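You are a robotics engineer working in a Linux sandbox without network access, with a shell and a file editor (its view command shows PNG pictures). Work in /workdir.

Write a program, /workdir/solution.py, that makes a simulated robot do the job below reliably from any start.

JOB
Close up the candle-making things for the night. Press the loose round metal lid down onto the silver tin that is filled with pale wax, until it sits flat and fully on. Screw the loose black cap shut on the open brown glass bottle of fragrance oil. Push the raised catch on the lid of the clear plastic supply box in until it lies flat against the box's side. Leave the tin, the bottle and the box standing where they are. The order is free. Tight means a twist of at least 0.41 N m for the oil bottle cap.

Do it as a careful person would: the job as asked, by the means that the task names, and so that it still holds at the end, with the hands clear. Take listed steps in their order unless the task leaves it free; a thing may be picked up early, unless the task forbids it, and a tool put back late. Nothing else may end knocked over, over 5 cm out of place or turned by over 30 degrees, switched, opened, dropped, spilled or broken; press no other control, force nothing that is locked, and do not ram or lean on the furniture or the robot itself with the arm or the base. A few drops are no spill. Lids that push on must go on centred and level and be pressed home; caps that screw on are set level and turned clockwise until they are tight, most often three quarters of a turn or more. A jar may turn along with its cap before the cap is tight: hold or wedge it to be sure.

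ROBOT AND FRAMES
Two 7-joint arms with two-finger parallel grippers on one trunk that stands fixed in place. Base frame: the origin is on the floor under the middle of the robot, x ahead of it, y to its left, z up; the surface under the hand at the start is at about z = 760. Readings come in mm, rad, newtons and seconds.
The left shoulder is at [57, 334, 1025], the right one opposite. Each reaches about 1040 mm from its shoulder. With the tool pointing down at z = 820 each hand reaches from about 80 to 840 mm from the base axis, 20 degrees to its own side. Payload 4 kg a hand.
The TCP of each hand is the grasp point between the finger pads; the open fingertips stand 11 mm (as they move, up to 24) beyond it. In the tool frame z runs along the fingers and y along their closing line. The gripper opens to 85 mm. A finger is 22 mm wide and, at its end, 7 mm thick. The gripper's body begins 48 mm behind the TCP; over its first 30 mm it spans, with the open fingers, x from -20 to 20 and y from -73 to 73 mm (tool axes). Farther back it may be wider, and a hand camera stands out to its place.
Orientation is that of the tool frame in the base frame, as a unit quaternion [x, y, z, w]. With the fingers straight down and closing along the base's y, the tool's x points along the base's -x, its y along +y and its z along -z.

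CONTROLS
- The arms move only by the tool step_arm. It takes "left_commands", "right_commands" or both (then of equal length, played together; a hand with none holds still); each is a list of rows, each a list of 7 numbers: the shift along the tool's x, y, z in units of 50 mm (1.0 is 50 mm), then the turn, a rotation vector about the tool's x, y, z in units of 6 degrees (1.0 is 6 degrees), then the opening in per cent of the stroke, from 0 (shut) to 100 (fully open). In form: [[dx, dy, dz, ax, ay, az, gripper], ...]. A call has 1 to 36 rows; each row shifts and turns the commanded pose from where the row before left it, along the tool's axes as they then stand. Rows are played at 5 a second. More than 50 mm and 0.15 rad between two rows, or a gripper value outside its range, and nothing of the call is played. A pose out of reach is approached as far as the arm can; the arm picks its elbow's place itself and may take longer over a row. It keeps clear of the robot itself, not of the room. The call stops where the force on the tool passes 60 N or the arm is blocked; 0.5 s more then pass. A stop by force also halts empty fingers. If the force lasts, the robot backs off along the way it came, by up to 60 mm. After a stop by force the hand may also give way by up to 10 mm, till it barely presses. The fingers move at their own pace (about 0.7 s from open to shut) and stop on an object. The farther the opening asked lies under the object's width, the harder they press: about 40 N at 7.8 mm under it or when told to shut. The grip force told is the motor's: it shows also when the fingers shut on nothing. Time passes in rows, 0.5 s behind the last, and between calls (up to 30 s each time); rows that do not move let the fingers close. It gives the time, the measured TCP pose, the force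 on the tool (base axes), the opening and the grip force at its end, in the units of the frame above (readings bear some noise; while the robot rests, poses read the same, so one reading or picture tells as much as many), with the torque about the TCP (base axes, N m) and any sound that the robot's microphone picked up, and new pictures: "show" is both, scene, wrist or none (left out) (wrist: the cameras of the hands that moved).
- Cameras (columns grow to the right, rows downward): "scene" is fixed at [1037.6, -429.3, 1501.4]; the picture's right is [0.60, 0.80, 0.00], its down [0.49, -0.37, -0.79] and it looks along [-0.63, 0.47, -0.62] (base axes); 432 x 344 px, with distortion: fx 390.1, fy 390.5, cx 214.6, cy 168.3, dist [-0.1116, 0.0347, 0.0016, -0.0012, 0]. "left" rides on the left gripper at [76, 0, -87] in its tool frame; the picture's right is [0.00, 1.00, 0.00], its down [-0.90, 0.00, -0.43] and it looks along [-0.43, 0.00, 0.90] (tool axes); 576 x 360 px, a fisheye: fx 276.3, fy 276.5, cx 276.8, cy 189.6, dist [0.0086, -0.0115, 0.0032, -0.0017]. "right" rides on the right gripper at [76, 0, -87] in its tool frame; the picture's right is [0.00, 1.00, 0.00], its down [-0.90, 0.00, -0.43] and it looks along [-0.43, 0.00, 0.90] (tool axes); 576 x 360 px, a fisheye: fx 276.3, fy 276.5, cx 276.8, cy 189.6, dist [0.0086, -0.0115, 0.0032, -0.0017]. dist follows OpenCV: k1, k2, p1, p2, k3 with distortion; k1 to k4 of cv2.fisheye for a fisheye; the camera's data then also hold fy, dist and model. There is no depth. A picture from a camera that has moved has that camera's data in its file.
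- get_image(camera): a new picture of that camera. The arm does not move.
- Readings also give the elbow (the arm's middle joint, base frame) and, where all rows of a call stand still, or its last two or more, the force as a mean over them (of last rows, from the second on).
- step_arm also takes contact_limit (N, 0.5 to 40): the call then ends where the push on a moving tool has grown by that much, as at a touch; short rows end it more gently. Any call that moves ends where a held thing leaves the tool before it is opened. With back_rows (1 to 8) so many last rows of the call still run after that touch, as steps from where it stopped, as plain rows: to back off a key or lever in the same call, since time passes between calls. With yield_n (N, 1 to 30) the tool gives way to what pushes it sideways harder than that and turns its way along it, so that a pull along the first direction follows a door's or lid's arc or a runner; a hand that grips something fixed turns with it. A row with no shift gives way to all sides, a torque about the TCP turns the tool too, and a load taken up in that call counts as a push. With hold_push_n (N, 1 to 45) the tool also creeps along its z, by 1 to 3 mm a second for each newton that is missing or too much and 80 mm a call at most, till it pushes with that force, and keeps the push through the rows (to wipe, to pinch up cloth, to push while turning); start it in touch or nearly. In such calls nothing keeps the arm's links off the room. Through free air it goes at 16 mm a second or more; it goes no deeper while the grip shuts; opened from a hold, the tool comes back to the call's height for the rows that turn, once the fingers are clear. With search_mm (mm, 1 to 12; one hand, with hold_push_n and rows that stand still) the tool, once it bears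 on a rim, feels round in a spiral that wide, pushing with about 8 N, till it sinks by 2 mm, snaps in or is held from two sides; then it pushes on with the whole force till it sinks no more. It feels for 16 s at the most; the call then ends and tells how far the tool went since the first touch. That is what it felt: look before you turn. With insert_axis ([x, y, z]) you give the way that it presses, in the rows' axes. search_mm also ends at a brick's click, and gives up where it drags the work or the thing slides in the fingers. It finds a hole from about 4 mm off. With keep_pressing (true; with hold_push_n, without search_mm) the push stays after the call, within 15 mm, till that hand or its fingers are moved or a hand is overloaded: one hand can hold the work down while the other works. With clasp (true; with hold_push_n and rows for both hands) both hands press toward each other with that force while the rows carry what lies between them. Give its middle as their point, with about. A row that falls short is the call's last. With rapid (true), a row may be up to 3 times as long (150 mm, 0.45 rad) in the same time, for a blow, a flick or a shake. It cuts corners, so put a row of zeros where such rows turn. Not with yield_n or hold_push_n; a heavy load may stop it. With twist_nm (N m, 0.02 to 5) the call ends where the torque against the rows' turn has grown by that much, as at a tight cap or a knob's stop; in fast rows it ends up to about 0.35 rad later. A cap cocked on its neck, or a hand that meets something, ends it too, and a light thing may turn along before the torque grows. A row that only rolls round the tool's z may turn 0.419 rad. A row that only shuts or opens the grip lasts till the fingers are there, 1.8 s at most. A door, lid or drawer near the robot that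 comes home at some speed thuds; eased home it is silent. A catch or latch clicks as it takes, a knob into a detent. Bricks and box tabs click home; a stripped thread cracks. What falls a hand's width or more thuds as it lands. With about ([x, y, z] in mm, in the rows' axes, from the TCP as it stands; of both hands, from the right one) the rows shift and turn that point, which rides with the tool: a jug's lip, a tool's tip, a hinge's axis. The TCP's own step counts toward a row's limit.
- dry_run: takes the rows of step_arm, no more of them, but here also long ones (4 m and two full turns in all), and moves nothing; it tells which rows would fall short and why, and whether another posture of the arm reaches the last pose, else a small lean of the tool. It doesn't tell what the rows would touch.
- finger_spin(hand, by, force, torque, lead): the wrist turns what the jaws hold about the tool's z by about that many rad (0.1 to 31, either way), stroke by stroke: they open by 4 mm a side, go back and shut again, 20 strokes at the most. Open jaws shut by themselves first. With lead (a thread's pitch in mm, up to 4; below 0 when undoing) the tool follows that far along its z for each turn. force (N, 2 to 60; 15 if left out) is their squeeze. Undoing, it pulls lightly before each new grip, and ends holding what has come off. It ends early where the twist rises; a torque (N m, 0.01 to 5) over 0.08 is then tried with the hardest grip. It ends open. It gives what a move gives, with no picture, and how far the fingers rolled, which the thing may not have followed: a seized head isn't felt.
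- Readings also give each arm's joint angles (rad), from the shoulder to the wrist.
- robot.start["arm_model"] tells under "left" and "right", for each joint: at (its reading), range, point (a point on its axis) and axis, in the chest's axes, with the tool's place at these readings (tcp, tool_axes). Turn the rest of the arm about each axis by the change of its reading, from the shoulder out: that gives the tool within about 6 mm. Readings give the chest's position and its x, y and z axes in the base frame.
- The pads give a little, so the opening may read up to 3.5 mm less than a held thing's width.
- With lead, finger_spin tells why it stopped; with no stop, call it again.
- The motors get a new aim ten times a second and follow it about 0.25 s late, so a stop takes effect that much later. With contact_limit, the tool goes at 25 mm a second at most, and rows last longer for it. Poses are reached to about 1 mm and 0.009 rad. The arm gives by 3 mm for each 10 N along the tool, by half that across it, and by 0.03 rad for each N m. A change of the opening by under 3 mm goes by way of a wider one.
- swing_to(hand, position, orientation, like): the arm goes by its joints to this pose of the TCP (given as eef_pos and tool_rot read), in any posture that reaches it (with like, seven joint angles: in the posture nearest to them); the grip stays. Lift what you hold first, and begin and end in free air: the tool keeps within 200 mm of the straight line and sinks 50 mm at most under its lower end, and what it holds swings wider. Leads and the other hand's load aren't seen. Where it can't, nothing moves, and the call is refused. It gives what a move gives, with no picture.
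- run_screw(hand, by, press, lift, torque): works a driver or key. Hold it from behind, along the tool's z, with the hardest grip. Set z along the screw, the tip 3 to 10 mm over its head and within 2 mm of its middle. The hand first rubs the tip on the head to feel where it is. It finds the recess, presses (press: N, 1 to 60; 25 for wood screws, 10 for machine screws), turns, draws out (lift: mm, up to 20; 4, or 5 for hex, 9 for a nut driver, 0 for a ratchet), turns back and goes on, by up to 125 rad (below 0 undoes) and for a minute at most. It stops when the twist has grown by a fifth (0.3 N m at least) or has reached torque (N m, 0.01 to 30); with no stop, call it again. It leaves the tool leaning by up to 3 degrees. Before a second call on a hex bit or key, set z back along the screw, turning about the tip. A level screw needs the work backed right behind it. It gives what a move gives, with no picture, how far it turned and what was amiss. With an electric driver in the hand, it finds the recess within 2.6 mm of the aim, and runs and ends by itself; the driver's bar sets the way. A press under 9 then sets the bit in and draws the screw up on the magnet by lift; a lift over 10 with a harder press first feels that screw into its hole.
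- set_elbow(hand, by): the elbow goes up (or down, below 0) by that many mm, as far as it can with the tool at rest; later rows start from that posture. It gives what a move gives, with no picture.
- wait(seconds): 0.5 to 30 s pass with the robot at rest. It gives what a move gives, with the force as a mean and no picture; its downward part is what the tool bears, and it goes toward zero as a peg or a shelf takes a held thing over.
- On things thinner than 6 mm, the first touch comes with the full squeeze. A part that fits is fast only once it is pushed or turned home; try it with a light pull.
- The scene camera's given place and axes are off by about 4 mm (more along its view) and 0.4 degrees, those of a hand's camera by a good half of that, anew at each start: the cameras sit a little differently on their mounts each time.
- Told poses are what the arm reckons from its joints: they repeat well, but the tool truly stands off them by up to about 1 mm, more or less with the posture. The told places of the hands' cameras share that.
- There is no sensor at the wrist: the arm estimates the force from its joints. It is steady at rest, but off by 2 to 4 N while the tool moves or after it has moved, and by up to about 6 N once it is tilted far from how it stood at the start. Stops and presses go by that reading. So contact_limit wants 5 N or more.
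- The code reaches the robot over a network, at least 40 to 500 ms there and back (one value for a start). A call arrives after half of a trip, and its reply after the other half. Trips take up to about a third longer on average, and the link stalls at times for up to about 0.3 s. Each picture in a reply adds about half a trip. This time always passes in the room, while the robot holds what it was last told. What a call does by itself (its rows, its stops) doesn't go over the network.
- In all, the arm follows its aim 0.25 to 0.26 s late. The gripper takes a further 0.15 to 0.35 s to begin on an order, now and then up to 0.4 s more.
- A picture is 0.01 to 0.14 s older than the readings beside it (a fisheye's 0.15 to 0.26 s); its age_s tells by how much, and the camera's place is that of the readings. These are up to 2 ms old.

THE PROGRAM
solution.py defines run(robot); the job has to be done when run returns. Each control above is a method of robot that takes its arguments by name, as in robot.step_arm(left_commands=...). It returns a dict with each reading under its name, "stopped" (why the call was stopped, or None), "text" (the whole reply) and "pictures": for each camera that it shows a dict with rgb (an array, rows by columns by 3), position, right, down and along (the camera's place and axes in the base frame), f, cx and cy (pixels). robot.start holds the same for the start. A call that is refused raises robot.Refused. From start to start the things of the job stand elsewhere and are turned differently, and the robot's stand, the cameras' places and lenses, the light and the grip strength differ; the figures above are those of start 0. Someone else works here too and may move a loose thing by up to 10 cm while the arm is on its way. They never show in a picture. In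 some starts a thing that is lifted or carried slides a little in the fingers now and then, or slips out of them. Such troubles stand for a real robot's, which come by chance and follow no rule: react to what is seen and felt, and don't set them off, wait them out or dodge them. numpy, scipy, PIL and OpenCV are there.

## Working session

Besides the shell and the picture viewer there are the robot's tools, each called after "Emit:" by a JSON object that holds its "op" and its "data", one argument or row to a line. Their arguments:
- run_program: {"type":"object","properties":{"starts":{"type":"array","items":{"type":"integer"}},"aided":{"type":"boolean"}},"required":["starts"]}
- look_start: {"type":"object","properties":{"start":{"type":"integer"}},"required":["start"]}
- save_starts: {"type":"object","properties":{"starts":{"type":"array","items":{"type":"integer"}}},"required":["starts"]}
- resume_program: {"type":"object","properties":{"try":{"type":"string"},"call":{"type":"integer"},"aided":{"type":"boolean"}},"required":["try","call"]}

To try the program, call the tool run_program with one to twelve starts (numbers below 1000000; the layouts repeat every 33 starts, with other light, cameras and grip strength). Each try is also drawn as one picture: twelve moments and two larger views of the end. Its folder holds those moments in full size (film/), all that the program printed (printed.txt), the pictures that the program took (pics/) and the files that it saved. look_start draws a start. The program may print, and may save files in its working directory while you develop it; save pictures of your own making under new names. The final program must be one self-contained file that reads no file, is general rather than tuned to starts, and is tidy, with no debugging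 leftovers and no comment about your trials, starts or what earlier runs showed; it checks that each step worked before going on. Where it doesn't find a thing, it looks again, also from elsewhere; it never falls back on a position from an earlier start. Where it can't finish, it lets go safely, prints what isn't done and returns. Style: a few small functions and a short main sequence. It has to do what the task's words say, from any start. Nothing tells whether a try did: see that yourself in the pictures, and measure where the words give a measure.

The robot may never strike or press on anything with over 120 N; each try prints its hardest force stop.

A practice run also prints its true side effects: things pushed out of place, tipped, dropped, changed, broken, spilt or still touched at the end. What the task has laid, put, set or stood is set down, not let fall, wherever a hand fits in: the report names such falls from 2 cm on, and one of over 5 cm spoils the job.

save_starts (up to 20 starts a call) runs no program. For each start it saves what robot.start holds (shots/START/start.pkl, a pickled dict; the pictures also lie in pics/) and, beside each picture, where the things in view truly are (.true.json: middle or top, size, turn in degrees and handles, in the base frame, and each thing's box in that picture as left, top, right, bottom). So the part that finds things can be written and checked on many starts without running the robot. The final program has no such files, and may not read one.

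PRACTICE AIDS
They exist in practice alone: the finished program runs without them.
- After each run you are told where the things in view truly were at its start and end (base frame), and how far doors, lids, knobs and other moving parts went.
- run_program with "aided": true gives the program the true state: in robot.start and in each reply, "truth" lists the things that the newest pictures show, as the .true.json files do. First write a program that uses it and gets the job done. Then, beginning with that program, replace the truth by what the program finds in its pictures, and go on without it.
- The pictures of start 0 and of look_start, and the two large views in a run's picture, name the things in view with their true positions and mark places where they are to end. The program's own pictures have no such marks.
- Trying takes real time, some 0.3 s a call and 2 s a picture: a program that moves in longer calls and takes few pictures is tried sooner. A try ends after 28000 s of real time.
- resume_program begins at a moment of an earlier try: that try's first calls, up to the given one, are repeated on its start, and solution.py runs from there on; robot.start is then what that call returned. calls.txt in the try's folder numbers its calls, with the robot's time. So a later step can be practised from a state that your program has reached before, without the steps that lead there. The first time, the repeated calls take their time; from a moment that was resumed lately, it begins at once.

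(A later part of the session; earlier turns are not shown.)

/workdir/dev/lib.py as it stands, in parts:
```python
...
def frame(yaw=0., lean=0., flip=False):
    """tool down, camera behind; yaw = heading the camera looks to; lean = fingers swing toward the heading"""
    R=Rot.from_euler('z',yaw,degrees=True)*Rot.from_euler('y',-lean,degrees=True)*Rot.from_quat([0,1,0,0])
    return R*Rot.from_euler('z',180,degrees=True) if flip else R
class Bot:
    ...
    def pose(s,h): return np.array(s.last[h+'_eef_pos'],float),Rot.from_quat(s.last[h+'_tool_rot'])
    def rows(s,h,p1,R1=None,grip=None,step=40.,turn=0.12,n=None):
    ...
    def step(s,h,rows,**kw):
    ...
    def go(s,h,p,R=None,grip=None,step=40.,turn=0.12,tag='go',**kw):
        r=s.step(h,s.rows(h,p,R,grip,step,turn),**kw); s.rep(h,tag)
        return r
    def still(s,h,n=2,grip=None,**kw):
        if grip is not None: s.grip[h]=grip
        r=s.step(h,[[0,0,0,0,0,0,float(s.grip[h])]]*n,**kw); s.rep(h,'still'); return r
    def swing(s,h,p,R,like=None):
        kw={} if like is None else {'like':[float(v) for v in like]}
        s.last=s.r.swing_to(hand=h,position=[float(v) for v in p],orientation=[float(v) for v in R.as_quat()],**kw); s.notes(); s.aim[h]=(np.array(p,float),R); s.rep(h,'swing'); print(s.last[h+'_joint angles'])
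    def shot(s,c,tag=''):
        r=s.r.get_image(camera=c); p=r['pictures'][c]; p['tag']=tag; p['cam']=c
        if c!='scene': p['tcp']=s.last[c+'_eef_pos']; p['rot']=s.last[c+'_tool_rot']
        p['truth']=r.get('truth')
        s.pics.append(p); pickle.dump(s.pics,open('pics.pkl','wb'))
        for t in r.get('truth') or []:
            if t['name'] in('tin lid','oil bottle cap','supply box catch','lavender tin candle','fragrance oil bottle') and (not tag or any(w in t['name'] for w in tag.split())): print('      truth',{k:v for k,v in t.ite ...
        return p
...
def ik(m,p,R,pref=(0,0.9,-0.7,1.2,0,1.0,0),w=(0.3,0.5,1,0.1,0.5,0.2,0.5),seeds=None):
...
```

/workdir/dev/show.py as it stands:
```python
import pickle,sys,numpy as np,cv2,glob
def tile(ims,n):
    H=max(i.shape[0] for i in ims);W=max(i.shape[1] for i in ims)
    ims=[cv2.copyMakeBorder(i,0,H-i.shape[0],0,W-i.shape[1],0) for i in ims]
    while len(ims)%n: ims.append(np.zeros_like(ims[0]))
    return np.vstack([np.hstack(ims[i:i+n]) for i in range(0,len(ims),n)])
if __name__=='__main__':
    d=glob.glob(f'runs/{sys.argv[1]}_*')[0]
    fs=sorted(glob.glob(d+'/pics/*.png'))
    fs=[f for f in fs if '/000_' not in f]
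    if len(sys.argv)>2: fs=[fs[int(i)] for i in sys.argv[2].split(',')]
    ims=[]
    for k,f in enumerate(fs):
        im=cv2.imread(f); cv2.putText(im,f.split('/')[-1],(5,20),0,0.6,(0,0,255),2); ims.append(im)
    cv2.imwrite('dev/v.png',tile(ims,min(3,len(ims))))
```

Emit:
{"op": "resume_program", "data": {
  "try": "006_start7",
  "call": 39,
  "aided": true
}}

```text
start 7: the program ran to its end; ended at 167 s after 52 calls; force stops 0; side effects: scent bottle is still touched; scent bottle/cap is still touched; picture: runs/007_start7/film.png
truly, at the start (base frame, mm): lavender tin candle middle [783.0, 149.0, 782.0], turned -172.0 degrees; fragrance oil bottle middle [782.0, 15.0, 800.0], turned -152.0 degrees; supply box catch middle [698.0, -220.0, 813.0], turned to 80.0 degrees (shut 0.0, open 80.0); dye bottle cap middle [737.0, -217.0, 805.0], turned -178.0 degrees; dye bottle middle [737.0, -200.0, 805.0], turned -178.0 degrees; dye bottle middle [738.0, -272.0, 805.0], turned -176.0 degrees; dye bottle cap middle [739.0, -289.0, 805.0], turned -176.0 degrees; supply box lid middle [769.0, -220.0, 829.0], turned to -0.0 degrees (shut 0.0, open 115.0); long tealight wick middle [738.0, -148.0, 810.0], turned -90.0 degrees; dye bottle middle [727.0, -216.0, 774.0], turned -178.0 degrees; dye bottle cap middle [727.0, -233.0, 774.0], turned -178.0 degrees; dye bottle middle [729.0, -277.0, 774.0], turned 3.0 degrees; dye bottle cap middle [730.0, -294.0, 774.0], turned 3.0 degrees; dye bottle cap middle [734.0, -172.0, 774.0], turned 172.0 degrees; lift-out tray middle [770.0, -220.0, 804.0], turned -90.0 degrees; dye bottle middle [737.0, -155.0, 774.0], turned 172.0 degrees
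truly, at the end (base frame, mm): lavender tin candle middle [783.0, 149.0, 782.0], turned -172.0 degrees; fragrance oil bottle middle [780.0, 15.0, 800.0], turned -172.0 degrees; supply box catch middle [698.0, -220.0, 813.0], turned to 80.0 degrees (shut 0.0, open 80.0); oil bottle cap middle [780.0, 15.0, 837.0], turned -110.0 degrees; long tealight wick middle [738.0, -148.0, 810.0], turned -90.0 degrees; beeswax lump middle [775.0, -151.0, 774.0], turned -90.0 degrees; dye bottle middle [737.0, -155.0, 774.0], turned 172.0 degrees; tabbed wick middle [886.0, 146.0, 790.0], turned -90.0 degrees; dye bottle middle [779.0, -181.0, 805.0], turned 12.0 degrees; dye bottle cap middle [734.0, -172.0, 774.0], turned 172.0 degrees; tin lid middle [680.0, 200.0, 766.0], turned -90.0 degrees; dye bottle middle [809.0, -199.0, 805.0], turned 0.0 degrees; dye bottle cap middle [782.0, -198.0, 805.0], turned 12.0 degrees; dye bottle middle [737.0, -200.0, 805.0], turned -178.0 degrees; tabbed wick middle [922.0, 171.0, 790.0], turned -90.0 degrees; dye bottle middle [806.0, -202.0, 774.0], turned 180.0 degrees
truly, parts that move: supply box catch turns from 0 (shut) to 80 (open) degrees: 80 at the start, 80 to 80 on the way, 80 at the end; supply box lid turns from 0 (shut) to 115 (open) degrees: -0 at the start, -0 to -0 on the way, -0 at the end
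.3, 0.4] T [0.05, 0.25, -0.09] op 29.2 38.9 t 133.3
arc 55 35 head 34.5 cap [780.5  14.4 838.2] F [-0.4, -3.0, 5.6] Tz -0.15 L 0.12 [-5.3, 0.4, 2.4] op 29.2
arc 35 15 head 15.6 cap [780.2  15.4 838. ] F [-1.2, -3.5, 5.3] Tz 0.0 L 0.32 [-5.0, -0.6, 2.7] op 29.2
arc 15 -5 head -4.3 cap [780.   16.1 837.8] F [-0.1, -1.1, 4.4] Tz 0.07 L 0.07 [-3.5, -0.8, 3.2] op 29.2
      truth {'name': 'fragrance oil bottle', 'centre': [783.0, 15.0, 800.0], 'yaw': -152.0, 'tilt': 0, 'foot_top_z': [760.0, 840.0]}
      truth {'name': 'oil bottle cap', 'centre': [783.0, 15.0, 837.0], 'yaw': -59.0, 'tilt': 0, 'foot_top_z': [831.0, 843.0]}
still r [773.9  16.6 858.5] err [-2.9  1.1  4.9] [ 0.1 -0.3  0.1] F [-0.6, -0.7, 0.1] T [0.32, -0.13, 0.02] op 43.3 0.0 t 141.8
arc -5 55 head 54.7 cap [780.2  14.  838.1] F [-0.1, -1.3, -0.1] Tz -0.14 L 0.37 [-4.5, -2.2, 1.9] op 43.3
still r [777.6   8.4 858.6] err [-1.6 -1.9 -0. ] [-0.2  0.1  0. ] F [-1.0, -2.2, 0.1] T [0.12, -0.31, -0.12] op 29.6 38.6 t 146.9
arc 55 35 head 35.5 cap [780.3  14.1 837.8] F [-0.6, -2.9, 6.8] Tz 0.46 L -0.13 [-4.9, -0.5, 0.8] op 29.6
arc 35 15 head 16.3 cap [779.3  16.4 837.9] F [-1.1, -2.5, 5.4] Tz 0.53 L -0.43 [-2.7, 0.6, 2.0] op 29.6
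arc 15 -5 head -2.9 cap [780.1  16.1 838. ] F [3.1, -1.1, 4.7] Tz 0.66 L -0.38 [-3.4, -0.5, 1.3] op 29.2
      truth {'name': 'fragrance oil bottle', 'centre': [781.0, 15.0, 800.0], 'yaw': -170.0, 'tilt': 0, 'foot_top_z': [760.0, 840.0]}
      truth {'name': 'oil bottle cap', 'centre': [780.0, 15.0, 837.0], 'yaw': -105.0, 'tilt': 0, 'foot_top_z': [831.0, 843.0]}
still r [773.9  16.2 858.9] err [-2.9  0.7  5.3] [ 0.2 -0.5  1.5] F [-0.6, -0.8, -0.3] T [0.36, -0.23, -0.12] op 42.5 0.0 t 155.1
arc -5 55 head 55.0 cap [778.9  13.2 837.4] F [0.8, -1.3, 0.5] Tz 0.01 L 0.25 [-4.6, 0.0, 2.6] op 42.5
still r [776.    9.  858.8] err [-3.2 -1.3  0.2] [-0.2  0.1  0. ] F [0.8, -0.7, 1.0] T [0.08, 0.05, -0.01] op 29.6 39.3 t 160.8
arc 55 35 head 35.8 cap [781.1  16.  838.1] F [1.4, 1.5, 4.0] Tz 0.41 L -0.21 [-6.3, -1.0, 2.8] op 29.6
arc 35 15 head 16.9 cap [780.   15.1 837.9] F [0.1, -1.2, 6.0] Tz 0.73 L -0.62 [-4.4, 0.1, 1.0] op 29.2
arc 15 -5 head -3.3 cap [779.   15.6 837.6] F [0.6, -2.2, 4.3] Tz 0.58 L -0.15 [-4.2, -2.3, 0.2] op 29.2
      truth {'name': 'fragrance oil bottle', 'centre': [780.0, 15.0, 800.0], 'yaw': -172.0, 'tilt': 0, 'foot_top_z': [760.0, 840.0]}
      truth {'name': 'oil bottle cap', 'centre': [780.0, 15.0, 837.0], 'yaw': -110.0, 'tilt': 0, 'foot_top_z': [831.0, 843.0]}
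```

```bash
cd /workdir; grep -v '^still' runs/007_start7/printed.txt | sed "s/truth {'name': //; s/'centre'//; s/, 'foot_top_z'//" | cut -c1-170 | head -40; python3 dev/show.py 007 0,3,7
```

```text
arc 25 10 head 10.3 cap [782.5  15.6 839.9] F [-1.2, -1.8, 7.7] Tz -0.07 L 0.5 [-6.5, -1.5, 1.9] op 29.6
arc 10 -5 head -4.5 cap [782.8  15.9 840. ] F [-1.3, -0.7, 8.7] Tz -0.15 L 0.1 [-2.6, -0.8, 0.7] op 29.6
      'fragrance oil bottle', : [783.0, 15.0, 800.0], 'yaw': -152.0, 'tilt': 0: [760.0, 840.0]}
      'oil bottle cap', : [783.0, 15.0, 840.0], 'yaw': -120.0, 'tilt': 0: [833.0, 846.0]}
arc -5 55 head 54.7 cap [782.8  14.9 838.5] F [0.3, -0.7, 1.2] Tz -0.01 L -0.05 [-6.1, 1.2, 2.6] op 42.9
arc 55 35 head 34.5 cap [782.3  15.3 837.7] F [-1.2, -1.7, 6.4] Tz 0.03 L 0.18 [-5.2, 0.0, 0.9] op 29.6
arc 35 15 head 15.4 cap [782.3  15.5 837.6] F [-2.2, -1.6, 5.7] Tz 0.02 L 0.21 [-4.8, -0.7, 0.6] op 29.6
arc 15 -5 head -4.1 cap [782.3  15.8 837.6] F [-0.6, -0.7, 4.3] Tz 0.02 L 0.19 [-3.3, -1.2, 0.8] op 29.6
      'fragrance oil bottle', : [783.0, 15.0, 800.0], 'yaw': -152.0, 'tilt': 0: [760.0, 840.0]}
      'oil bottle cap', : [783.0, 15.0, 839.0], 'yaw': -180.0, 'tilt': 0: [833.0, 845.0]}
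arc -5 55 head 55.5 cap [782.2  15.2 837.6] F [3.1, 0.6, -0.2] Tz 0.0 L 0.24 [-4.0, -0.8, 1.7] op 42.5
arc 55 35 head 34.9 cap [781.8  15.1 838.2] F [0.1, -2.0, 5.9] Tz -0.01 L 0.33 [-4.4, -0.5, 3.4] op 29.2
arc 35 15 head 15.5 cap [781.8  15.5 837.9] F [1.2, -0.5, 4.9] Tz 0.09 L 0.15 [-3.8, 0.0, 2.1] op 29.2
arc 15 -5 head -4.9 cap [781.6  16.1 837.9] F [-0.3, 0.2, 5.0] Tz 0.07 L 0.33 [-4.7, -1.0, 3.3] op 29.2
      'fragrance oil bottle', : [783.0, 15.0, 800.0], 'yaw': -152.0, 'tilt': 0: [760.0, 840.0]}
      'oil bottle cap', : [783.0, 15.0, 839.0], 'yaw': 120.0, 'tilt': 0: [832.0, 845.0]}
arc -5 55 head 54.0 cap [781.2  13.8 837.8] F [-0.2, -0.6, 0.6] Tz -0.06 L 0.21 [-4.2, -0.8, 2.0] op 42.5
arc 55 35 head 34.6 cap [781.5  14.7 837.7] F [-0.4, -2.9, 5.0] Tz 0.1 L 0.25 [-3.6, -0.2, 3.0] op 29.6
arc 35 15 head 15.0 cap [781.1  15.4 837.4] F [0.1, -1.5, 4.4] Tz -0.05 L 0.33 [-4.5, -0.8, 2.0] op 29.6
arc 15 -5 head -4.9 cap [781.1  16.  837.8] F [-0.2, -0.8, 6.4] Tz 0.06 L 0.07 [-2.9, -0.1, 1.6] op 29.6
      'fragrance oil bottle', : [783.0, 16.0, 800.0], 'yaw': -152.0, 'tilt': 0: [760.0, 840.0]}
      'oil bottle cap', : [783.0, 15.0, 838.0], 'yaw': 60.0, 'tilt': 0: [832.0, 844.0]}
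arc -5 55 head 54.3 cap [780.9  13.8 837.9] F [2.3, 0.0, 0.7] Tz -0.01 L 0.35 [-4.9, -1.9, 3.0] op 42.9
arc 55 35 head 34.5 cap [780.9  14.5 837.8] F [-2.0, -3.8, 6.4] Tz 0.01 L 0.34 [-4.3, -0.6, 0.9] op 29.6
arc 35 15 head 14.9 cap [780.6  15.4 837.6] F [-0.5, -2.8, 4.9] Tz 0.09 L 0.12 [-4.3, 1.1, 3.1] op 29.6
arc 15 -5 head -4.5 cap [780.5  16.3 837.5] F [2.2, -0.6, 5.0] Tz 0.04 L 0.15 [-4.3, 0.7, 3.0] op 29.6
      'fragrance oil bottle', : [783.0, 16.0, 800.0], 'yaw': -152.0, 'tilt': 0: [760.0, 840.0]}
      'oil bottle cap', : [783.0, 15.0, 838.0], 'yaw': 0.0, 'tilt': 0: [831.0, 844.0]}
arc -5 55 head 54.9 cap [780.3  14.1 838.3] F [1.6, -1.7, 0.7] Tz 0.01 L 0.18 [-4.2, 0.4, 1.3] op 42.5
arc 55 35 head 34.5 cap [780.5  14.4 838.2] F [-0.4, -3.0, 5.6] Tz -0.15 L 0.12 [-5.3, 0.4, 2.4] op 29.2
arc 35 15 head 15.6 cap [780.2  15.4 838. ] F [-1.2, -3.5, 5.3] Tz 0.0 L 0.32 [-5.0, -0.6, 2.7] op 29.2
arc 15 -5 head -4.3 cap [780.   16.1 837.8] F [-0.1, -1.1, 4.4] Tz 0.07 L 0.07 [-3.5, -0.8, 3.2] op 29.2
      'fragrance oil bottle', : [783.0, 15.0, 800.0], 'yaw': -152.0, 'tilt': 0: [760.0, 840.0]}
      'oil bottle cap', : [783.0, 15.0, 837.0], 'yaw': -59.0, 'tilt': 0: [831.0, 843.0]}
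arc -5 55 head 54.7 cap [780.2  14.  838.1] F [-0.1, -1.3, -0.1] Tz -0.14 L 0.37 [-4.5, -2.2, 1.9] op 43.3
arc 55 35 head 35.5 cap [780.3  14.1 837.8] F [-0.6, -2.9, 6.8] Tz 0.46 L -0.13 [-4.9, -0.5, 0.8] op 29.6
arc 35 15 head 16.3 cap [779.3  16.4 837.9] F [-1.1, -2.5, 5.4] Tz 0.53 L -0.43 [-2.7, 0.6, 2.0] op 29.6
arc 15 -5 head -2.9 cap [780.1  16.1 838. ] F [3.1, -1.1, 4.7] Tz 0.66 L -0.38 [-3.4, -0.5, 1.3] op 29.2
      'fragrance oil bottle', : [781.0, 15.0, 800.0], 'yaw': -170.0, 'tilt': 0: [760.0, 840.0]}
      'oil bottle cap', : [780.0, 15.0, 837.0], 'yaw': -105.0, 'tilt': 0: [831.0, 843.0]}
```

View /workdir/dev/v.png

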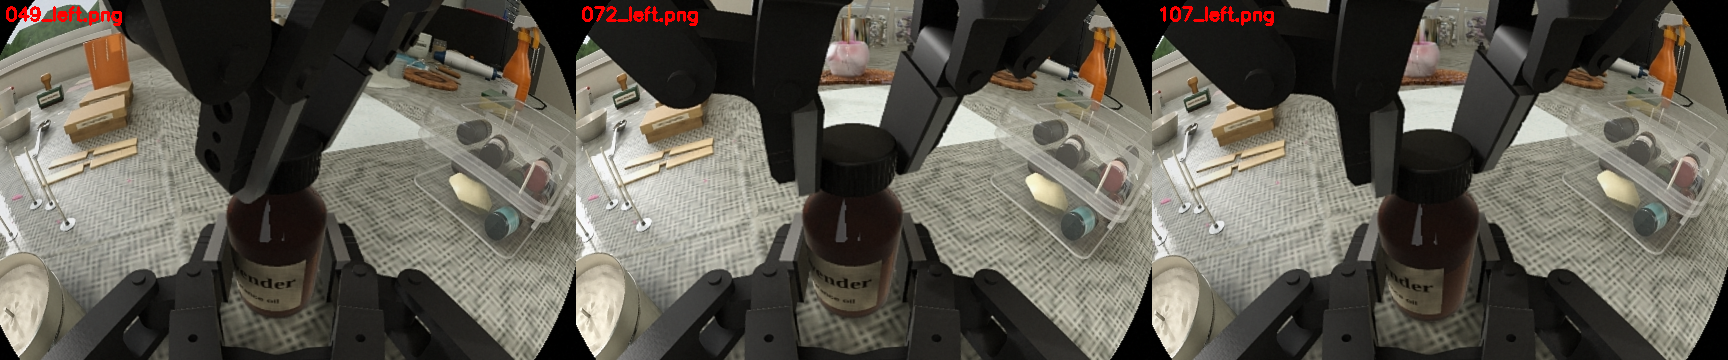

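```bash
cd /workdir; grep -c heard runs/007_start7/printed.txt; cat > dev/e4.py <<'E'
def run(robot):
    b=Bot(robot); L,R='left','right'
    lean=22; head=25; G=np.array([-2.45,0,21.26])
    b.grip={L:0.,R:0.}
    def at(c,a,l=lean):
        F=frame(a,l,True); return np.array(c)-F.apply(G),F
    b.aim[R]=at([782,15,833],head)
    def arc(c,a0,a1,d=5,q=False,**kw):
        n=int(np.ceil(abs(a1-a0)/d)); rows=[]
        for a in np.linspace(a0,a1,n+1)[1:]: rows+=b.rows(R,*at(c,a),n=1)
        r=b.step(R,rows,**kw); p,F=b.pose(R); x=F.apply([0,0,1])
        s=''
        if q:
            T=np.array([[w['right_torque'][2],w['left_torque'][2]] for w in [robot.wait(seconds=0.5) for i in range(3)]])
            t={t['name']:t for t in robot.get_image(camera=L)['truth']}
            s=f"{T.T.tolist()} cap {t['oil bottle cap']['yaw']} {t['oil bottle cap']['centre']} bot {t['fragrance oil bottle']['yaw']} {t['fragrance oil bottle']['centre']}"
        print('arc',a1,round(np.degrees(np.arctan2(x[1],x[0])),1),np.round(p+F.apply(G),1),'Fz',r['right_ft_force'][2],'Tz',r['right_torque'][2],r['left_torque'][2],s)
    c=np.array([782.5,15,833])
    arc(c,25,-5)
    for k in range(5):
        b.still(R,1,50)
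        c[2]=838
        arc(c,-5,55); b.still(R,1,0)
        c[2]=833
        arc(c,55,-5 if k<4 else 15)
    b.still(R,1,50); c[2]=838;arc(c,15,55); b.still(R,1,0); c[2]=834
    for a in range(55,-10,-4): arc(c,a,a-4,q=True)
    b.still(R,1,50); arc(c,-13,-12,q=True)
E
cat dev/lib.py dev/e4.py > solution.py
```

```text
0
```

Emit:
{"op": "resume_program", "data": {
  "try": "006_start7",
  "call": 39,
  "aided": true
}}

```text
start 7: the program ran to its end; ended at 246 s after 115 calls; force stops 0; side effects: scent bottle is still touched; picture: runs/008_start7/film.png
truly, at the start (base frame, mm): lavender tin candle middle [783.0, 149.0, 782.0], turned -172.0 degrees; fragrance oil bottle middle [782.0, 15.0, 800.0], turned -152.0 degrees; supply box catch middle [698.0, -220.0, 813.0], turned to 80.0 degrees (shut 0.0, open 80.0); dye bottle cap middle [737.0, -217.0, 805.0], turned -178.0 degrees; dye bottle middle [737.0, -200.0, 805.0], turned -178.0 degrees; dye bottle middle [738.0, -272.0, 805.0], turned -176.0 degrees; dye bottle cap middle [739.0, -289.0, 805.0], turned -176.0 degrees; supply box lid middle [769.0, -220.0, 829.0], turned to -0.0 degrees (shut 0.0, open 115.0); long tealight wick middle [738.0, -148.0, 810.0], turned -90.0 degrees; dye bottle middle [727.0, -216.0, 774.0], turned -178.0 degrees; dye bottle cap middle [727.0, -233.0, 774.0], turned -178.0 degrees; dye bottle middle [729.0, -277.0, 774.0], turned 3.0 degrees; dye bottle cap middle [730.0, -294.0, 774.0], turned 3.0 degrees; dye bottle cap middle [734.0, -172.0, 774.0], turned 172.0 degrees; lift-out tray middle [770.0, -220.0, 804.0], turned -90.0 degrees; dye bottle middle [737.0, -155.0, 774.0], turned 172.0 degrees
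truly, at the end (base frame, mm): lavender tin candle middle [783.0, 149.0, 782.0], turned -172.0 degrees; fragrance oil bottle middle [782.0, 15.0, 800.0], turned -169.0 degrees; supply box catch middle [698.0, -220.0, 813.0], turned to 80.0 degrees (shut 0.0, open 80.0); oil bottle cap middle [782.0, 15.0, 837.0], turned -103.0 degrees; long tealight wick middle [738.0, -148.0, 810.0], turned -90.0 degrees; tabbed wick middle [886.0, 146.0, 790.0], turned -90.0 degrees; beeswax lump middle [775.0, -151.0, 774.0], turned -90.0 degrees; dye bottle middle [737.0, -155.0, 774.0], turned 172.0 degrees; dye bottle middle [779.0, -181.0, 805.0], turned 12.0 degrees; dye bottle cap middle [734.0, -172.0, 774.0], turned 172.0 degrees; tin lid middle [680.0, 200.0, 766.0], turned -90.0 degrees; dye bottle middle [809.0, -199.0, 805.0], turned 0.0 degrees; tabbed wick middle [922.0, 171.0, 790.0], turned -90.0 degrees; dye bottle cap middle [782.0, -198.0, 805.0], turned 12.0 degrees; dye bottle middle [737.0, -200.0, 805.0], turned -178.0 degrees; dye bottle middle [806.0, -202.0, 774.0], turned 180.0 degrees
truly, parts that move: supply box catch turns from 0 (shut) to 80 (open) degrees: 80 at the start, 80 to 80 on the way, 80 at the end; supply box lid turns from 0 (shut) to 115 (open) degrees: -0 at the start, -0 to -0 on the way, -0 at the end
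39.1 [780.5  14.2 838.2] Fz 4.1 Tz -0.05 0.31 [[-0.04, -0.03, -0.03], [0.37, 0.34, 0.34]] cap -55.0 [783.0, 16.0, 837.0] bot -152.0 [783.0, 16.0, 800.0]
arc 35 35.2 [780.4  14.3 838.1] Fz 5.2 Tz -0.04 0.43 [[-0.08, -0.06, -0.06], [0.45, 0.47, 0.49]] cap -59.0 [783.0, 16.0, 837.0] bot -152.0 [783.0, 16.0, 800.0]
arc 31 30.8 [780.4  14.5 838.2] Fz 4.8 Tz 0.11 0.66 [[0.03, 0.04, 0.06], [0.58, 0.54, 0.58]] cap -63.0 [783.0, 16.0, 837.0] bot -152.0 [783.0, 16.0, 800.0]
arc 27 27.5 [780.2  14.5 838.2] Fz 5.6 Tz 0.24 0.42 [[0.22, 0.23, 0.22], [0.39, 0.41, 0.42]] cap -66.0 [783.0, 16.0, 837.0] bot -153.0 [783.0, 16.0, 800.0]
arc 23 24.1 [780.2  14.8 838.1] Fz 3.8 Tz 0.39 -0.01 [[0.37, 0.36, 0.37], [0.0, -0.01, -0.03]] cap -70.0 [783.0, 16.0, 837.0] bot -153.0 [783.0, 16.0, 800.0]
arc 19 20.1 [779.9  14.8 838.1] Fz 3.8 Tz 0.27 -0.18 [[0.26, 0.27, 0.28], [-0.25, -0.25, -0.21]] cap -74.0 [783.0, 15.0, 837.0] bot -153.0 [783.0, 15.0, 800.0]
arc 15 16.0 [779.9  14.8 837.9] Fz 5.5 Tz 0.54 -0.49 [[0.49, 0.49, 0.47], [-0.51, -0.49, -0.48]] cap -78.0 [783.0, 15.0, 837.0] bot -153.0 [783.0, 15.0, 800.0]
arc 11 11.9 [779.6  15.3 837.8] Fz 5.4 Tz 0.47 -0.33 [[0.46, 0.47, 0.46], [-0.25, -0.22, -0.26]] cap -82.0 [783.0, 15.0, 837.0] bot -154.0 [783.0, 15.0, 800.0]
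arc 7 8.5 [779.3  16.2 838.2] Fz 2.9 Tz 0.55 -0.11 [[0.51, 0.49, 0.49], [-0.16, -0.24, -0.24]] cap -86.0 [783.0, 16.0, 837.0] bot -158.0 [783.0, 16.0, 800.0]
arc 3 4.5 [779.2  16.5 838.1] Fz 3.1 Tz 0.32 -0.04 [[0.27, 0.26, 0.25], [-0.08, -0.05, -0.09]] cap -90.0 [783.0, 16.0, 837.0] bot -162.0 [782.0, 16.0, 800.0]
arc -1 -0.5 [778.9  16.6 838. ] Fz 2.8 Tz 0.06 0.04 [[0.05, 0.03, 0.05], [0.04, 0.02, 0.06]] cap -94.0 [782.0, 16.0, 837.0] bot -167.0 [782.0, 16.0, 800.0]
arc -5 -3.7 [779.3  16.2 838.1] Fz 4.5 Tz 0.48 -0.39 [[0.45, 0.44, 0.45], [-0.35, -0.5, -0.45]] cap -97.0 [783.0, 15.0, 837.0] bot -169.0 [783.0, 16.0, 800.0]
arc -9 -7.5 [779.5  16.6 838.4] Fz 5.3 Tz 0.63 -0.38 [[0.63, 0.62, 0.62], [-0.45, -0.38, -0.42]] cap -101.0 [783.0, 15.0, 837.0] bot -170.0 [783.0, 15.0, 800.0]
arc -13 -10.7 [779.3  16.5 838.3] Fz 6.0 Tz 0.7 -0.57 [[0.73, 0.7, 0.71], [-0.46, -0.39, -0.47]] cap -105.0 [783.0, 15.0, 837.0] bot -170.0 [783.0, 15.0, 800.0]
still r [773.3  17.8 858.6] err [-3.7  1.5  4. ] [ 0.1 -0.4  1.7] F [0.5, -1.6, -1.7] T [0.21, -0.1, 0.1] op 42.5 0.1 t 239.1
arc -12 -12.1 [779.8  13.8 833.7] Fz 1.1 Tz 0.1 0.13 [[0.06, 0.07, 0.06], [0.11, 0.07, 0.07]] cap -103.0 [782.0, 15.0, 837.0] bot -169.0 [782.0, 15.0, 800.0]
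```

```bash
cd /workdir; grep -v '^still' runs/008_start7/printed.txt | cut -c1-200
```

```text
arc -5 -4.1 [782.7  15.8 839.8] Fz 8.7 Tz -0.19 0.34 
arc 55 54.9 [782.2  15.1 837.8] Fz 0.8 Tz 0.05 0.06 
arc -5 -4.5 [782.3  15.5 837.8] Fz 3.7 Tz -0.03 0.41 
arc 55 55.0 [781.4  15.1 838.2] Fz 2.1 Tz 0.09 0.2 
arc -5 -4.3 [781.6  16.  837.9] Fz 3.9 Tz -0.09 0.5 
arc 55 54.4 [781.7  15.  837.6] Fz 1.2 Tz -0.01 0.3 
arc -5 -4.2 [781.1  16.  837.5] Fz 3.7 Tz 0.08 0.17 
arc 55 55.6 [781.   14.7 838.5] Fz 0.0 Tz 0.03 0.24 
arc -5 -4.1 [780.2  16.1 837.5] Fz 4.9 Tz -0.01 0.16 
arc 55 55.1 [781.3  12.7 838.1] Fz -0.2 Tz -0.01 0.23 
arc 15 15.1 [780.2  15.2 837.7] Fz 5.4 Tz -0.01 0.21 
arc 55 55.0 [780.3  13.2 838.2] Fz 0.1 Tz -0.04 0.07 
arc 51 51.0 [780.6  13.2 838.3] Fz 5.9 Tz -0.05 0.16 [[-0.07, -0.08, -0.1], [0.33, 0.35, 0.29]] cap -43.0 [783.0, 16.0, 837.0] bot -152.0 [783.0, 16.0, 800.0]
arc 47 47.1 [780.7  13.5 838.1] Fz 6.0 Tz -0.02 0.26 [[-0.05, -0.06, -0.07], [0.38, 0.36, 0.39]] cap -47.0 [783.0, 16.0, 837.0] bot -152.0 [783.0, 16.0, 800.0]
arc 43 42.6 [780.6  13.8 838.1] Fz 4.9 Tz -0.05 0.38 [[-0.08, -0.06, -0.06], [0.38, 0.43, 0.43]] cap -51.0 [783.0, 16.0, 837.0] bot -152.0 [783.0, 16.0, 800.0]
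arc 39 39.1 [780.5  14.2 838.2] Fz 4.1 Tz -0.05 0.31 [[-0.04, -0.03, -0.03], [0.37, 0.34, 0.34]] cap -55.0 [783.0, 16.0, 837.0] bot -152.0 [783.0, 16.0, 800.0]
arc 35 35.2 [780.4  14.3 838.1] Fz 5.2 Tz -0.04 0.43 [[-0.08, -0.06, -0.06], [0.45, 0.47, 0.49]] cap -59.0 [783.0, 16.0, 837.0] bot -152.0 [783.0, 16.0, 800.0]
arc 31 30.8 [780.4  14.5 838.2] Fz 4.8 Tz 0.11 0.66 [[0.03, 0.04, 0.06], [0.58, 0.54, 0.58]] cap -63.0 [783.0, 16.0, 837.0] bot -152.0 [783.0, 16.0, 800.0]
arc 27 27.5 [780.2  14.5 838.2] Fz 5.6 Tz 0.24 0.42 [[0.22, 0.23, 0.22], [0.39, 0.41, 0.42]] cap -66.0 [783.0, 16.0, 837.0] bot -153.0 [783.0, 16.0, 800.0]
arc 23 24.1 [780.2  14.8 838.1] Fz 3.8 Tz 0.39 -0.01 [[0.37, 0.36, 0.37], [0.0, -0.01, -0.03]] cap -70.0 [783.0, 16.0, 837.0] bot -153.0 [783.0, 16.0, 800.0]
arc 19 20.1 [779.9  14.8 838.1] Fz 3.8 Tz 0.27 -0.18 [[0.26, 0.27, 0.28], [-0.25, -0.25, -0.21]] cap -74.0 [783.0, 15.0, 837.0] bot -153.0 [783.0, 15.0, 800.0]
arc 15 16.0 [779.9  14.8 837.9] Fz 5.5 Tz 0.54 -0.49 [[0.49, 0.49, 0.47], [-0.51, -0.49, -0.48]] cap -78.0 [783.0, 15.0, 837.0] bot -153.0 [783.0, 15.0, 800.0]
arc 11 11.9 [779.6  15.3 837.8] Fz 5.4 Tz 0.47 -0.33 [[0.46, 0.47, 0.46], [-0.25, -0.22, -0.26]] cap -82.0 [783.0, 15.0, 837.0] bot -154.0 [783.0, 15.0, 800.0]
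arc 7 8.5 [779.3  16.2 838.2] Fz 2.9 Tz 0.55 -0.11 [[0.51, 0.49, 0.49], [-0.16, -0.24, -0.24]] cap -86.0 [783.0, 16.0, 837.0] bot -158.0 [783.0, 16.0, 800.0]
arc 3 4.5 [779.2  16.5 838.1] Fz 3.1 Tz 0.32 -0.04 [[0.27, 0.26, 0.25], [-0.08, -0.05, -0.09]] cap -90.0 [783.0, 16.0, 837.0] bot -162.0 [782.0, 16.0, 800.0]
arc -1 -0.5 [778.9  16.6 838. ] Fz 2.8 Tz 0.06 0.04 [[0.05, 0.03, 0.05], [0.04, 0.02, 0.06]] cap -94.0 [782.0, 16.0, 837.0] bot -167.0 [782.0, 16.0, 800.0]
arc -5 -3.7 [779.3  16.2 838.1] Fz 4.5 Tz 0.48 -0.39 [[0.45, 0.44, 0.45], [-0.35, -0.5, -0.45]] cap -97.0 [783.0, 15.0, 837.0] bot -169.0 [783.0, 16.0, 800.0]
arc -9 -7.5 [779.5  16.6 838.4] Fz 5.3 Tz 0.63 -0.38 [[0.63, 0.62, 0.62], [-0.45, -0.38, -0.42]] cap -101.0 [783.0, 15.0, 837.0] bot -170.0 [783.0, 15.0, 800.0]
arc -13 -10.7 [779.3  16.5 838.3] Fz 6.0 Tz 0.7 -0.57 [[0.73, 0.7, 0.71], [-0.46, -0.39, -0.47]] cap -105.0 [783.0, 15.0, 837.0] bot -170.0 [783.0, 15.0, 800.0]
arc -12 -12.1 [779.8  13.8 833.7] Fz 1.1 Tz 0.1 0.13 [[0.06, 0.07, 0.06], [0.11, 0.07, 0.07]] cap -103.0 [782.0, 15.0, 837.0] bot -169.0 [782.0, 15.0, 800.0]
```

```bash
cd /workdir; cat > dev/e4.py <<'E'
def run(robot):
    b=Bot(robot); L,R='left','right'
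    lean=22; head=25; G=np.array([-2.45,0,21.26])
    b.grip={L:0.,R:0.}
    def at(c,a,l=lean):
        F=frame(a,l,True); return np.array(c)-F.apply(G),F
    def arc(c,a0,a1,d=5,q=False,**kw):
        n=int(np.ceil(abs(a1-a0)/d)); rows=[]
        for a in np.linspace(a0,a1,n+1)[1:]: rows+=b.rows(R,*at(c,a),n=1)
        r=b.step(R,rows,**kw); p,F=b.pose(R); x=F.apply([0,0,1])
        s=''
        if q:
            t={t['name']:t for t in robot.get_image(camera=L)['truth']}
            s=f"rel {(t['oil bottle cap']['yaw']-t['fragrance oil bottle']['yaw'])%360} bot {t['fragrance oil bottle']['yaw']} {t['fragrance oil bottle']['centre'][:2]} {t['fragrance oil bottle']['tilt']}"
        print('arc',a1,round(np.degrees(np.arctan2(x[1],x[0])),1),np.round(p+F.apply(G),1),'Fz',r['right_ft_force'][2],r['left_ft_force'][2],'Tz',r['right_torque'][2],r['left_torque'][2],r['left_opening'],s)
    b.aim[R]=at([780.2,15.2,833],15)
    c=np.array([783,15.5,837.])
    b.still(R,1,50); arc(c,15,45); b.still(R,1,0)
    for test in range(3):
        print('TEST',test)
        if test==0: c[2]=823
        if test==1:
            c[2]=835; b.go(L,b.aim[L][0]-[0,0,6])
        if test==2:
            b.go(L,b.aim[L][0]+[0,0,6]); b.still(L,1,75); b.go(L,b.aim[L][0]+b.aim[L][1].apply([0,0,8])); b.still(L,1,0)
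        arc(c,45,25,q=True)
        for a in range(25,-15,-5): arc(c,a,a-5,q=True)
        arc(c,-15,45,q=True)
    b.still(L,1,75); c[2]=837; arc(c,45,-15,q=True);b.still(R,1,50)
E
cat dev/lib.py dev/e4.py > solution.py; sed -n 58,63p runs/008_start7/calls.txt
```

```text
58 117.0 s step_arm
59 119.3 s step_arm
60 121.8 s step_arm
61 123.8 s step_arm
62 126.7 s step_arm
63 128.8 s step_arm
```

Emit:
{"op": "resume_program", "data": {
  "try": "008_start7",
  "call": 60,
  "aided": true
}}

```text
start 7: the program ran to its end; ended at 208 s after 72 calls; force stops 0; side effects: none; picture: runs/009_start7/film.png
truly, at the start (base frame, mm): lavender tin candle middle [783.0, 149.0, 782.0], turned -172.0 degrees; fragrance oil bottle middle [782.0, 15.0, 800.0], turned -152.0 degrees; supply box catch middle [698.0, -220.0, 813.0], turned to 80.0 degrees (shut 0.0, open 80.0); dye bottle cap middle [737.0, -217.0, 805.0], turned -178.0 degrees; dye bottle middle [737.0, -200.0, 805.0], turned -178.0 degrees; dye bottle middle [738.0, -272.0, 805.0], turned -176.0 degrees; dye bottle cap middle [739.0, -289.0, 805.0], turned -176.0 degrees; supply box lid middle [769.0, -220.0, 829.0], turned to -0.0 degrees (shut 0.0, open 115.0); long tealight wick middle [738.0, -148.0, 810.0], turned -90.0 degrees; dye bottle middle [727.0, -216.0, 774.0], turned -178.0 degrees; dye bottle cap middle [727.0, -233.0, 774.0], turned -178.0 degrees; dye bottle middle [729.0, -277.0, 774.0], turned 3.0 degrees; dye bottle cap middle [730.0, -294.0, 774.0], turned 3.0 degrees; dye bottle cap middle [734.0, -172.0, 774.0], turned 172.0 degrees; lift-out tray middle [770.0, -220.0, 804.0], turned -90.0 degrees; dye bottle middle [737.0, -155.0, 774.0], turned 172.0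 degrees
truly, at the end (base frame, mm): lavender tin candle middle [783.0, 149.0, 782.0], turned -172.0 degrees; fragrance oil bottle middle [781.0, 14.0, 800.0], turned 137.0 degrees; supply box catch middle [698.0, -220.0, 813.0], turned to 80.0 degrees (shut 0.0, open 80.0); oil bottle cap middle [781.0, 14.0, 837.0], turned -93.0 degrees; tabbed wick middle [886.0, 146.0, 790.0], turned -90.0 degrees; beeswax lump middle [775.0, -151.0, 774.0], turned -90.0 degrees; long tealight wick middle [738.0, -148.0, 810.0], turned -90.0 degrees; dye bottle middle [737.0, -155.0, 774.0], turned 172.0 degrees; dye bottle middle [779.0, -181.0, 805.0], turned 12.0 degrees; dye bottle cap middle [734.0, -172.0, 774.0], turned 172.0 degrees; dye bottle middle [809.0, -199.0, 805.0], turned 0.0 degrees; tabbed wick middle [922.0, 171.0, 790.0], turned -90.0 degrees; tin lid middle [680.0, 200.0, 766.0], turned -90.0 degrees; dye bottle cap middle [782.0, -198.0, 805.0], turned 12.0 degrees; dye bottle middle [806.0, -202.0, 774.0], turned 180.0 degrees; dye bottle middle [737.0, -200.0, 805.0], turned -178.0 degrees
truly, parts that move: supply box catch turns from 0 (shut) to 80 (open) degrees: 80 at the start, 80 to 80 on the way, 80 at the end; supply box lid turns from 0 (shut) to 115 (open) degrees: -0 at the start, -0 to -0 on the way, -0 at the end
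-0.01 0.23 38.2 rel 97.0 bot -165.0 [784.0, 13.0] 0
arc 5 5.2 [784.3  13.5 837.3] Fz 1.7 8.4 Tz -0.07 0.36 38.2 rel 91.0 bot -165.0 [784.0, 13.0] 0
arc 0 0.7 [784.2  13.3 837.3] Fz 1.6 6.7 Tz 0.08 0.48 38.2 rel 87.0 bot -165.0 [784.0, 13.0] 0
arc -5 -4.5 [783.8  13.2 837.2] Fz 1.5 6.9 Tz 0.24 -0.11 37.8 rel 84.0 bot -167.0 [784.0, 13.0] 0
arc -10 -9.8 [783.7  13.4 837. ] Fz 3.7 8.0 Tz 0.5 -0.09 37.8 rel 80.0 bot -168.0 [783.0, 13.0] 0
arc -15 -14.6 [783.7  13.6 837.2] Fz 3.7 7.0 Tz 0.57 -0.13 37.8 rel 75.0 bot -168.0 [783.0, 13.0] 0
arc 45 45.1 [783.4  13.8 837.5] Fz 3.5 7.8 Tz -0.09 0.36 37.8 rel 134.0 bot -168.0 [783.0, 13.0] 0
TEST 2
go l [772.5  17.5 795.7] err [-1.  -1.7 -0.4] [ 0.1 -0.4 -0.2] F [-4.5, -1.3, -0.2] T [-0.09, -0.86, 0.26] op 37.8 33.3 t 173.4
still l [773.3  19.2 795.2] err [-0.2  0.  -0.9] [ 0.1  0.1 -0.1] F [-5.5, -1.7, -2.8] T [-0.14, -0.67, 0.33] op 64.4 0.1 t 175.2
go l [780.2  16.1 794.2] err [-0.4  0.2 -0.3] [ 0.1  0.3 -0.1] F [-5.1, 0.2, 1.6] T [0.12, -0.04, 0.19] op 64.4 0.0 t 176.4
still l [779.6  15.5 794.2] err [-1.  -0.4 -0.3] [ 0.3  0.4 -0.1] F [-7.6, -4.0, 1.8] T [0.59, 0.25, 0.59] op 37.8 38.3 t 178.7
arc 25 25.2 [782.8  15.3 837.3] Fz 3.1 -1.3 Tz 0.0 0.11 37.8 rel 115.0 bot -168.0 [783.0, 15.0] 0
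arc 20 20.0 [782.7  15.3 837.3] Fz 1.6 2.0 Tz -0.06 -0.06 37.8 rel 110.0 bot -168.0 [783.0, 15.0] 0
arc 15 15.4 [782.9  15.2 837.4] Fz 4.3 2.1 Tz -0.04 0.34 37.8 rel 105.0 bot -168.0 [783.0, 15.0] 0
arc 10 10.8 [782.7  15.1 837.4] Fz 4.5 1.7 Tz -0.02 0.29 37.8 rel 100.0 bot -168.0 [783.0, 15.0] 0
arc 5 5.3 [782.8  15.2 837.3] Fz 1.9 1.4 Tz -0.1 0.25 37.8 rel 95.0 bot -168.0 [783.0, 14.0] 0
arc 0 0.6 [782.5  15.  837.2] Fz 2.8 0.7 Tz 0.05 0.16 37.8 rel 90.0 bot -168.0 [782.0, 14.0] 0
arc -5 -3.7 [782.5  14.8 837.2] Fz 3.3 -0.3 Tz 0.11 -0.05 37.8 rel 85.0 bot -168.0 [782.0, 14.0] 0
arc -10 -8.5 [782.6  14.9 837.3] Fz 5.4 -1.0 Tz 0.18 -0.02 37.8 rel 80.0 bot -168.0 [782.0, 14.0] 0
arc -15 -13.3 [782.5  15.  837. ] Fz 4.8 -1.7 Tz 0.42 -0.37 37.8 rel 77.0 bot -169.0 [782.0, 14.0] 0
arc 45 44.7 [782.7  15.2 837.6] Fz 4.4 -2.0 Tz -0.12 0.1 37.8 rel 135.0 bot -168.0 [783.0, 15.0] 0
still l [780.3  16.2 794. ] err [-0.3  0.3 -0.5] [ 0.3  0.4 -0.3] F [-2.5, 0.3, -1.7] T [-0.09, -0.54, -0.12] op 64.0 0.0 t 202.3
arc -15 -14.4 [780.8  14.1 837.9] Fz 1.8 -1.6 Tz -0.05 0.23 64.0 rel 130.0 bot 137.0 [781.0, 14.0] 0
still r [775.9  15.6 856.8] err [-1.6 -1.4 -0.8] [ 0.   0.1 -0.1] F [-0.1, -1.1, -0.7] T [0.21, 0.01, -0.14] op 43.3 0.0 t 208.1
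```

```bash
cd /workdir; grep -v '^still' runs/009_start7/printed.txt | cut -c1-200 | head -22
```

```text
arc 45 43.9 [783.1  13.8 836.8] Fz 0.5 3.5 Tz -0.11 0.02 39.8 
TEST 0
arc 25 25.2 [783.4  15.8 837.4] Fz 15.0 0.0 Tz 0.0 0.15 39.8 rel 93.0 bot -152.0 [784.0, 16.0] 0
arc 20 20.7 [783.5  15.8 837.3] Fz 12.2 1.2 Tz 0.04 0.27 39.8 rel 88.0 bot -152.0 [784.0, 16.0] 0
arc 15 16.2 [783.6  15.9 837.3] Fz 13.1 -0.5 Tz 0.14 0.14 39.8 rel 84.0 bot -153.0 [784.0, 16.0] 0
arc 10 10.9 [783.7  16.2 837.1] Fz 13.4 -0.4 Tz 0.15 -0.21 39.8 rel 80.0 bot -153.0 [785.0, 16.0] 0
arc 5 7.0 [783.7  16.4 837.1] Fz 12.9 0.4 Tz 0.37 -0.21 39.8 rel 75.0 bot -153.0 [785.0, 16.0] 0
arc 0 1.8 [784.5  16.  837.4] Fz 11.7 0.9 Tz 0.26 -0.18 39.8 rel 73.0 bot -153.0 [785.0, 16.0] 0
arc -5 -2.8 [784.6  16.3 837. ] Fz 13.1 0.0 Tz 0.51 -0.32 39.8 rel 71.0 bot -154.0 [785.0, 16.0] 0
arc -10 -8.2 [785.4  16.5 836.9] Fz 12.0 1.4 Tz 0.44 -0.03 39.8 rel 71.0 bot -158.0 [785.0, 16.0] 0
arc -15 -13.7 [785.7  16.2 836.9] Fz 10.2 1.0 Tz 0.18 0.3 38.6 rel 71.0 bot -164.0 [786.0, 15.0] 0
arc 45 44.3 [785.5  15.6 837.3] Fz 13.2 0.6 Tz -0.16 0.32 38.6 rel 130.0 bot -164.0 [785.0, 15.0] 0
TEST 1
go l [774.2  19.5 795.7] err [0.7 0.3 5.6] [ 0.1 -0.3  0.2] F [-5.5, 1.4, 7.1] T [0.08, -0.31, 0.2] op 38.6 35.0 t 150.9
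arc 25 24.8 [784.6  14.1 837.2] Fz -0.3 7.4 Tz -0.01 0.39 38.2 rel 111.0 bot -165.0 [784.0, 14.0] 0
arc 20 19.9 [784.5  13.8 837.2] Fz 0.2 7.7 Tz -0.12 0.3 38.2 rel 106.0 bot -165.0 [784.0, 13.0] 0
arc 15 15.0 [784.4  13.6 837.2] Fz 0.8 8.0 Tz -0.03 0.34 38.2 rel 101.0 bot -165.0 [784.0, 13.0] 0
arc 10 10.6 [784.5  13.5 837.1] Fz 1.6 7.5 Tz -0.01 0.23 38.2 rel 97.0 bot -165.0 [784.0, 13.0] 0
arc 5 5.2 [784.3  13.5 837.3] Fz 1.7 8.4 Tz -0.07 0.36 38.2 rel 91.0 bot -165.0 [784.0, 13.0] 0
arc 0 0.7 [784.2  13.3 837.3] Fz 1.6 6.7 Tz 0.08 0.48 38.2 rel 87.0 bot -165.0 [784.0, 13.0] 0
arc -5 -4.5 [783.8  13.2 837.2] Fz 1.5 6.9 Tz 0.24 -0.11 37.8 rel 84.0 bot -167.0 [784.0, 13.0] 0
arc -10 -9.8 [783.7  13.4 837. ] Fz 3.7 8.0 Tz 0.5 -0.09 37.8 rel 80.0 bot -168.0 [783.0, 13.0] 0
```

```bash
cd /workdir; cat > dev/e5.py <<'E'
def run(robot):
    b=Bot(robot); M=robot.start['arm_model']; L,R='left','right'
    piv=np.array([706,-270,812.])
    F=frame(0,12,True); B=np.array([11,0,23.5])
    p=piv+[-12,0,70]-F.apply(B)
    b.swing(R,p+[0,0,60],F,ik(M[R],p,F)[1]); b.go(R,p,grip=100); b.shot(R,'catch')
    F2=frame(0,25,True); b.go(R,piv+[-40,0,40],F2); b.shot(R,'catch')
    b.go(R,p+[0,0,0],F,grip=0)
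    H=frame(-42,45,True); T=np.array([0,0,23.5]); spot=piv+[70,55,0]; spot[2]=838
    p=spot+[0,0,50]-H.apply(T)
    b.swing(L,p+[-60,60,80],H,ik(M[L],p,H)[1]); b.go(L,p,grip=0); b.shot('scene','catch')
    b.go(L,spot+[0,0,10]-H.apply(T)); b.go(L,spot-[0,0,20]-H.apply(T),step=3,contact_limit=6)
    b.go(L,b.aim[L][0]-[0,0,10]); b.shot(L,'catch')
    b.go(R,piv+[-12,0,12]-F.apply(B))
    for z in (4,-4,-11):
        b.go(R,piv+[-12,0,z]-F.apply(B)); b.shot(L,'catch')
    for x in np.arange(-10,8,2):
        r=b.go(R,piv+[x,0,-11]-F.apply(B)); b.shot(L,'catch')
        if r['right_ft_force'][0]<-18: break
    b.go(R,piv+[-20,0,-11]-F.apply(B)); b.go(R,piv+[-20,0,70]-F.apply(B)); b.go(L,p+[-60,60,80]); b.go(R,piv+[-12,0,70]-F.apply(B),grip=100); b.shot(R,'catch')
    b.go(R,piv+[-40,0,40],F2); b.shot(R,'catch')
E
cat dev/lib.py dev/e5.py > solution.py
```

```text
(no output)
```

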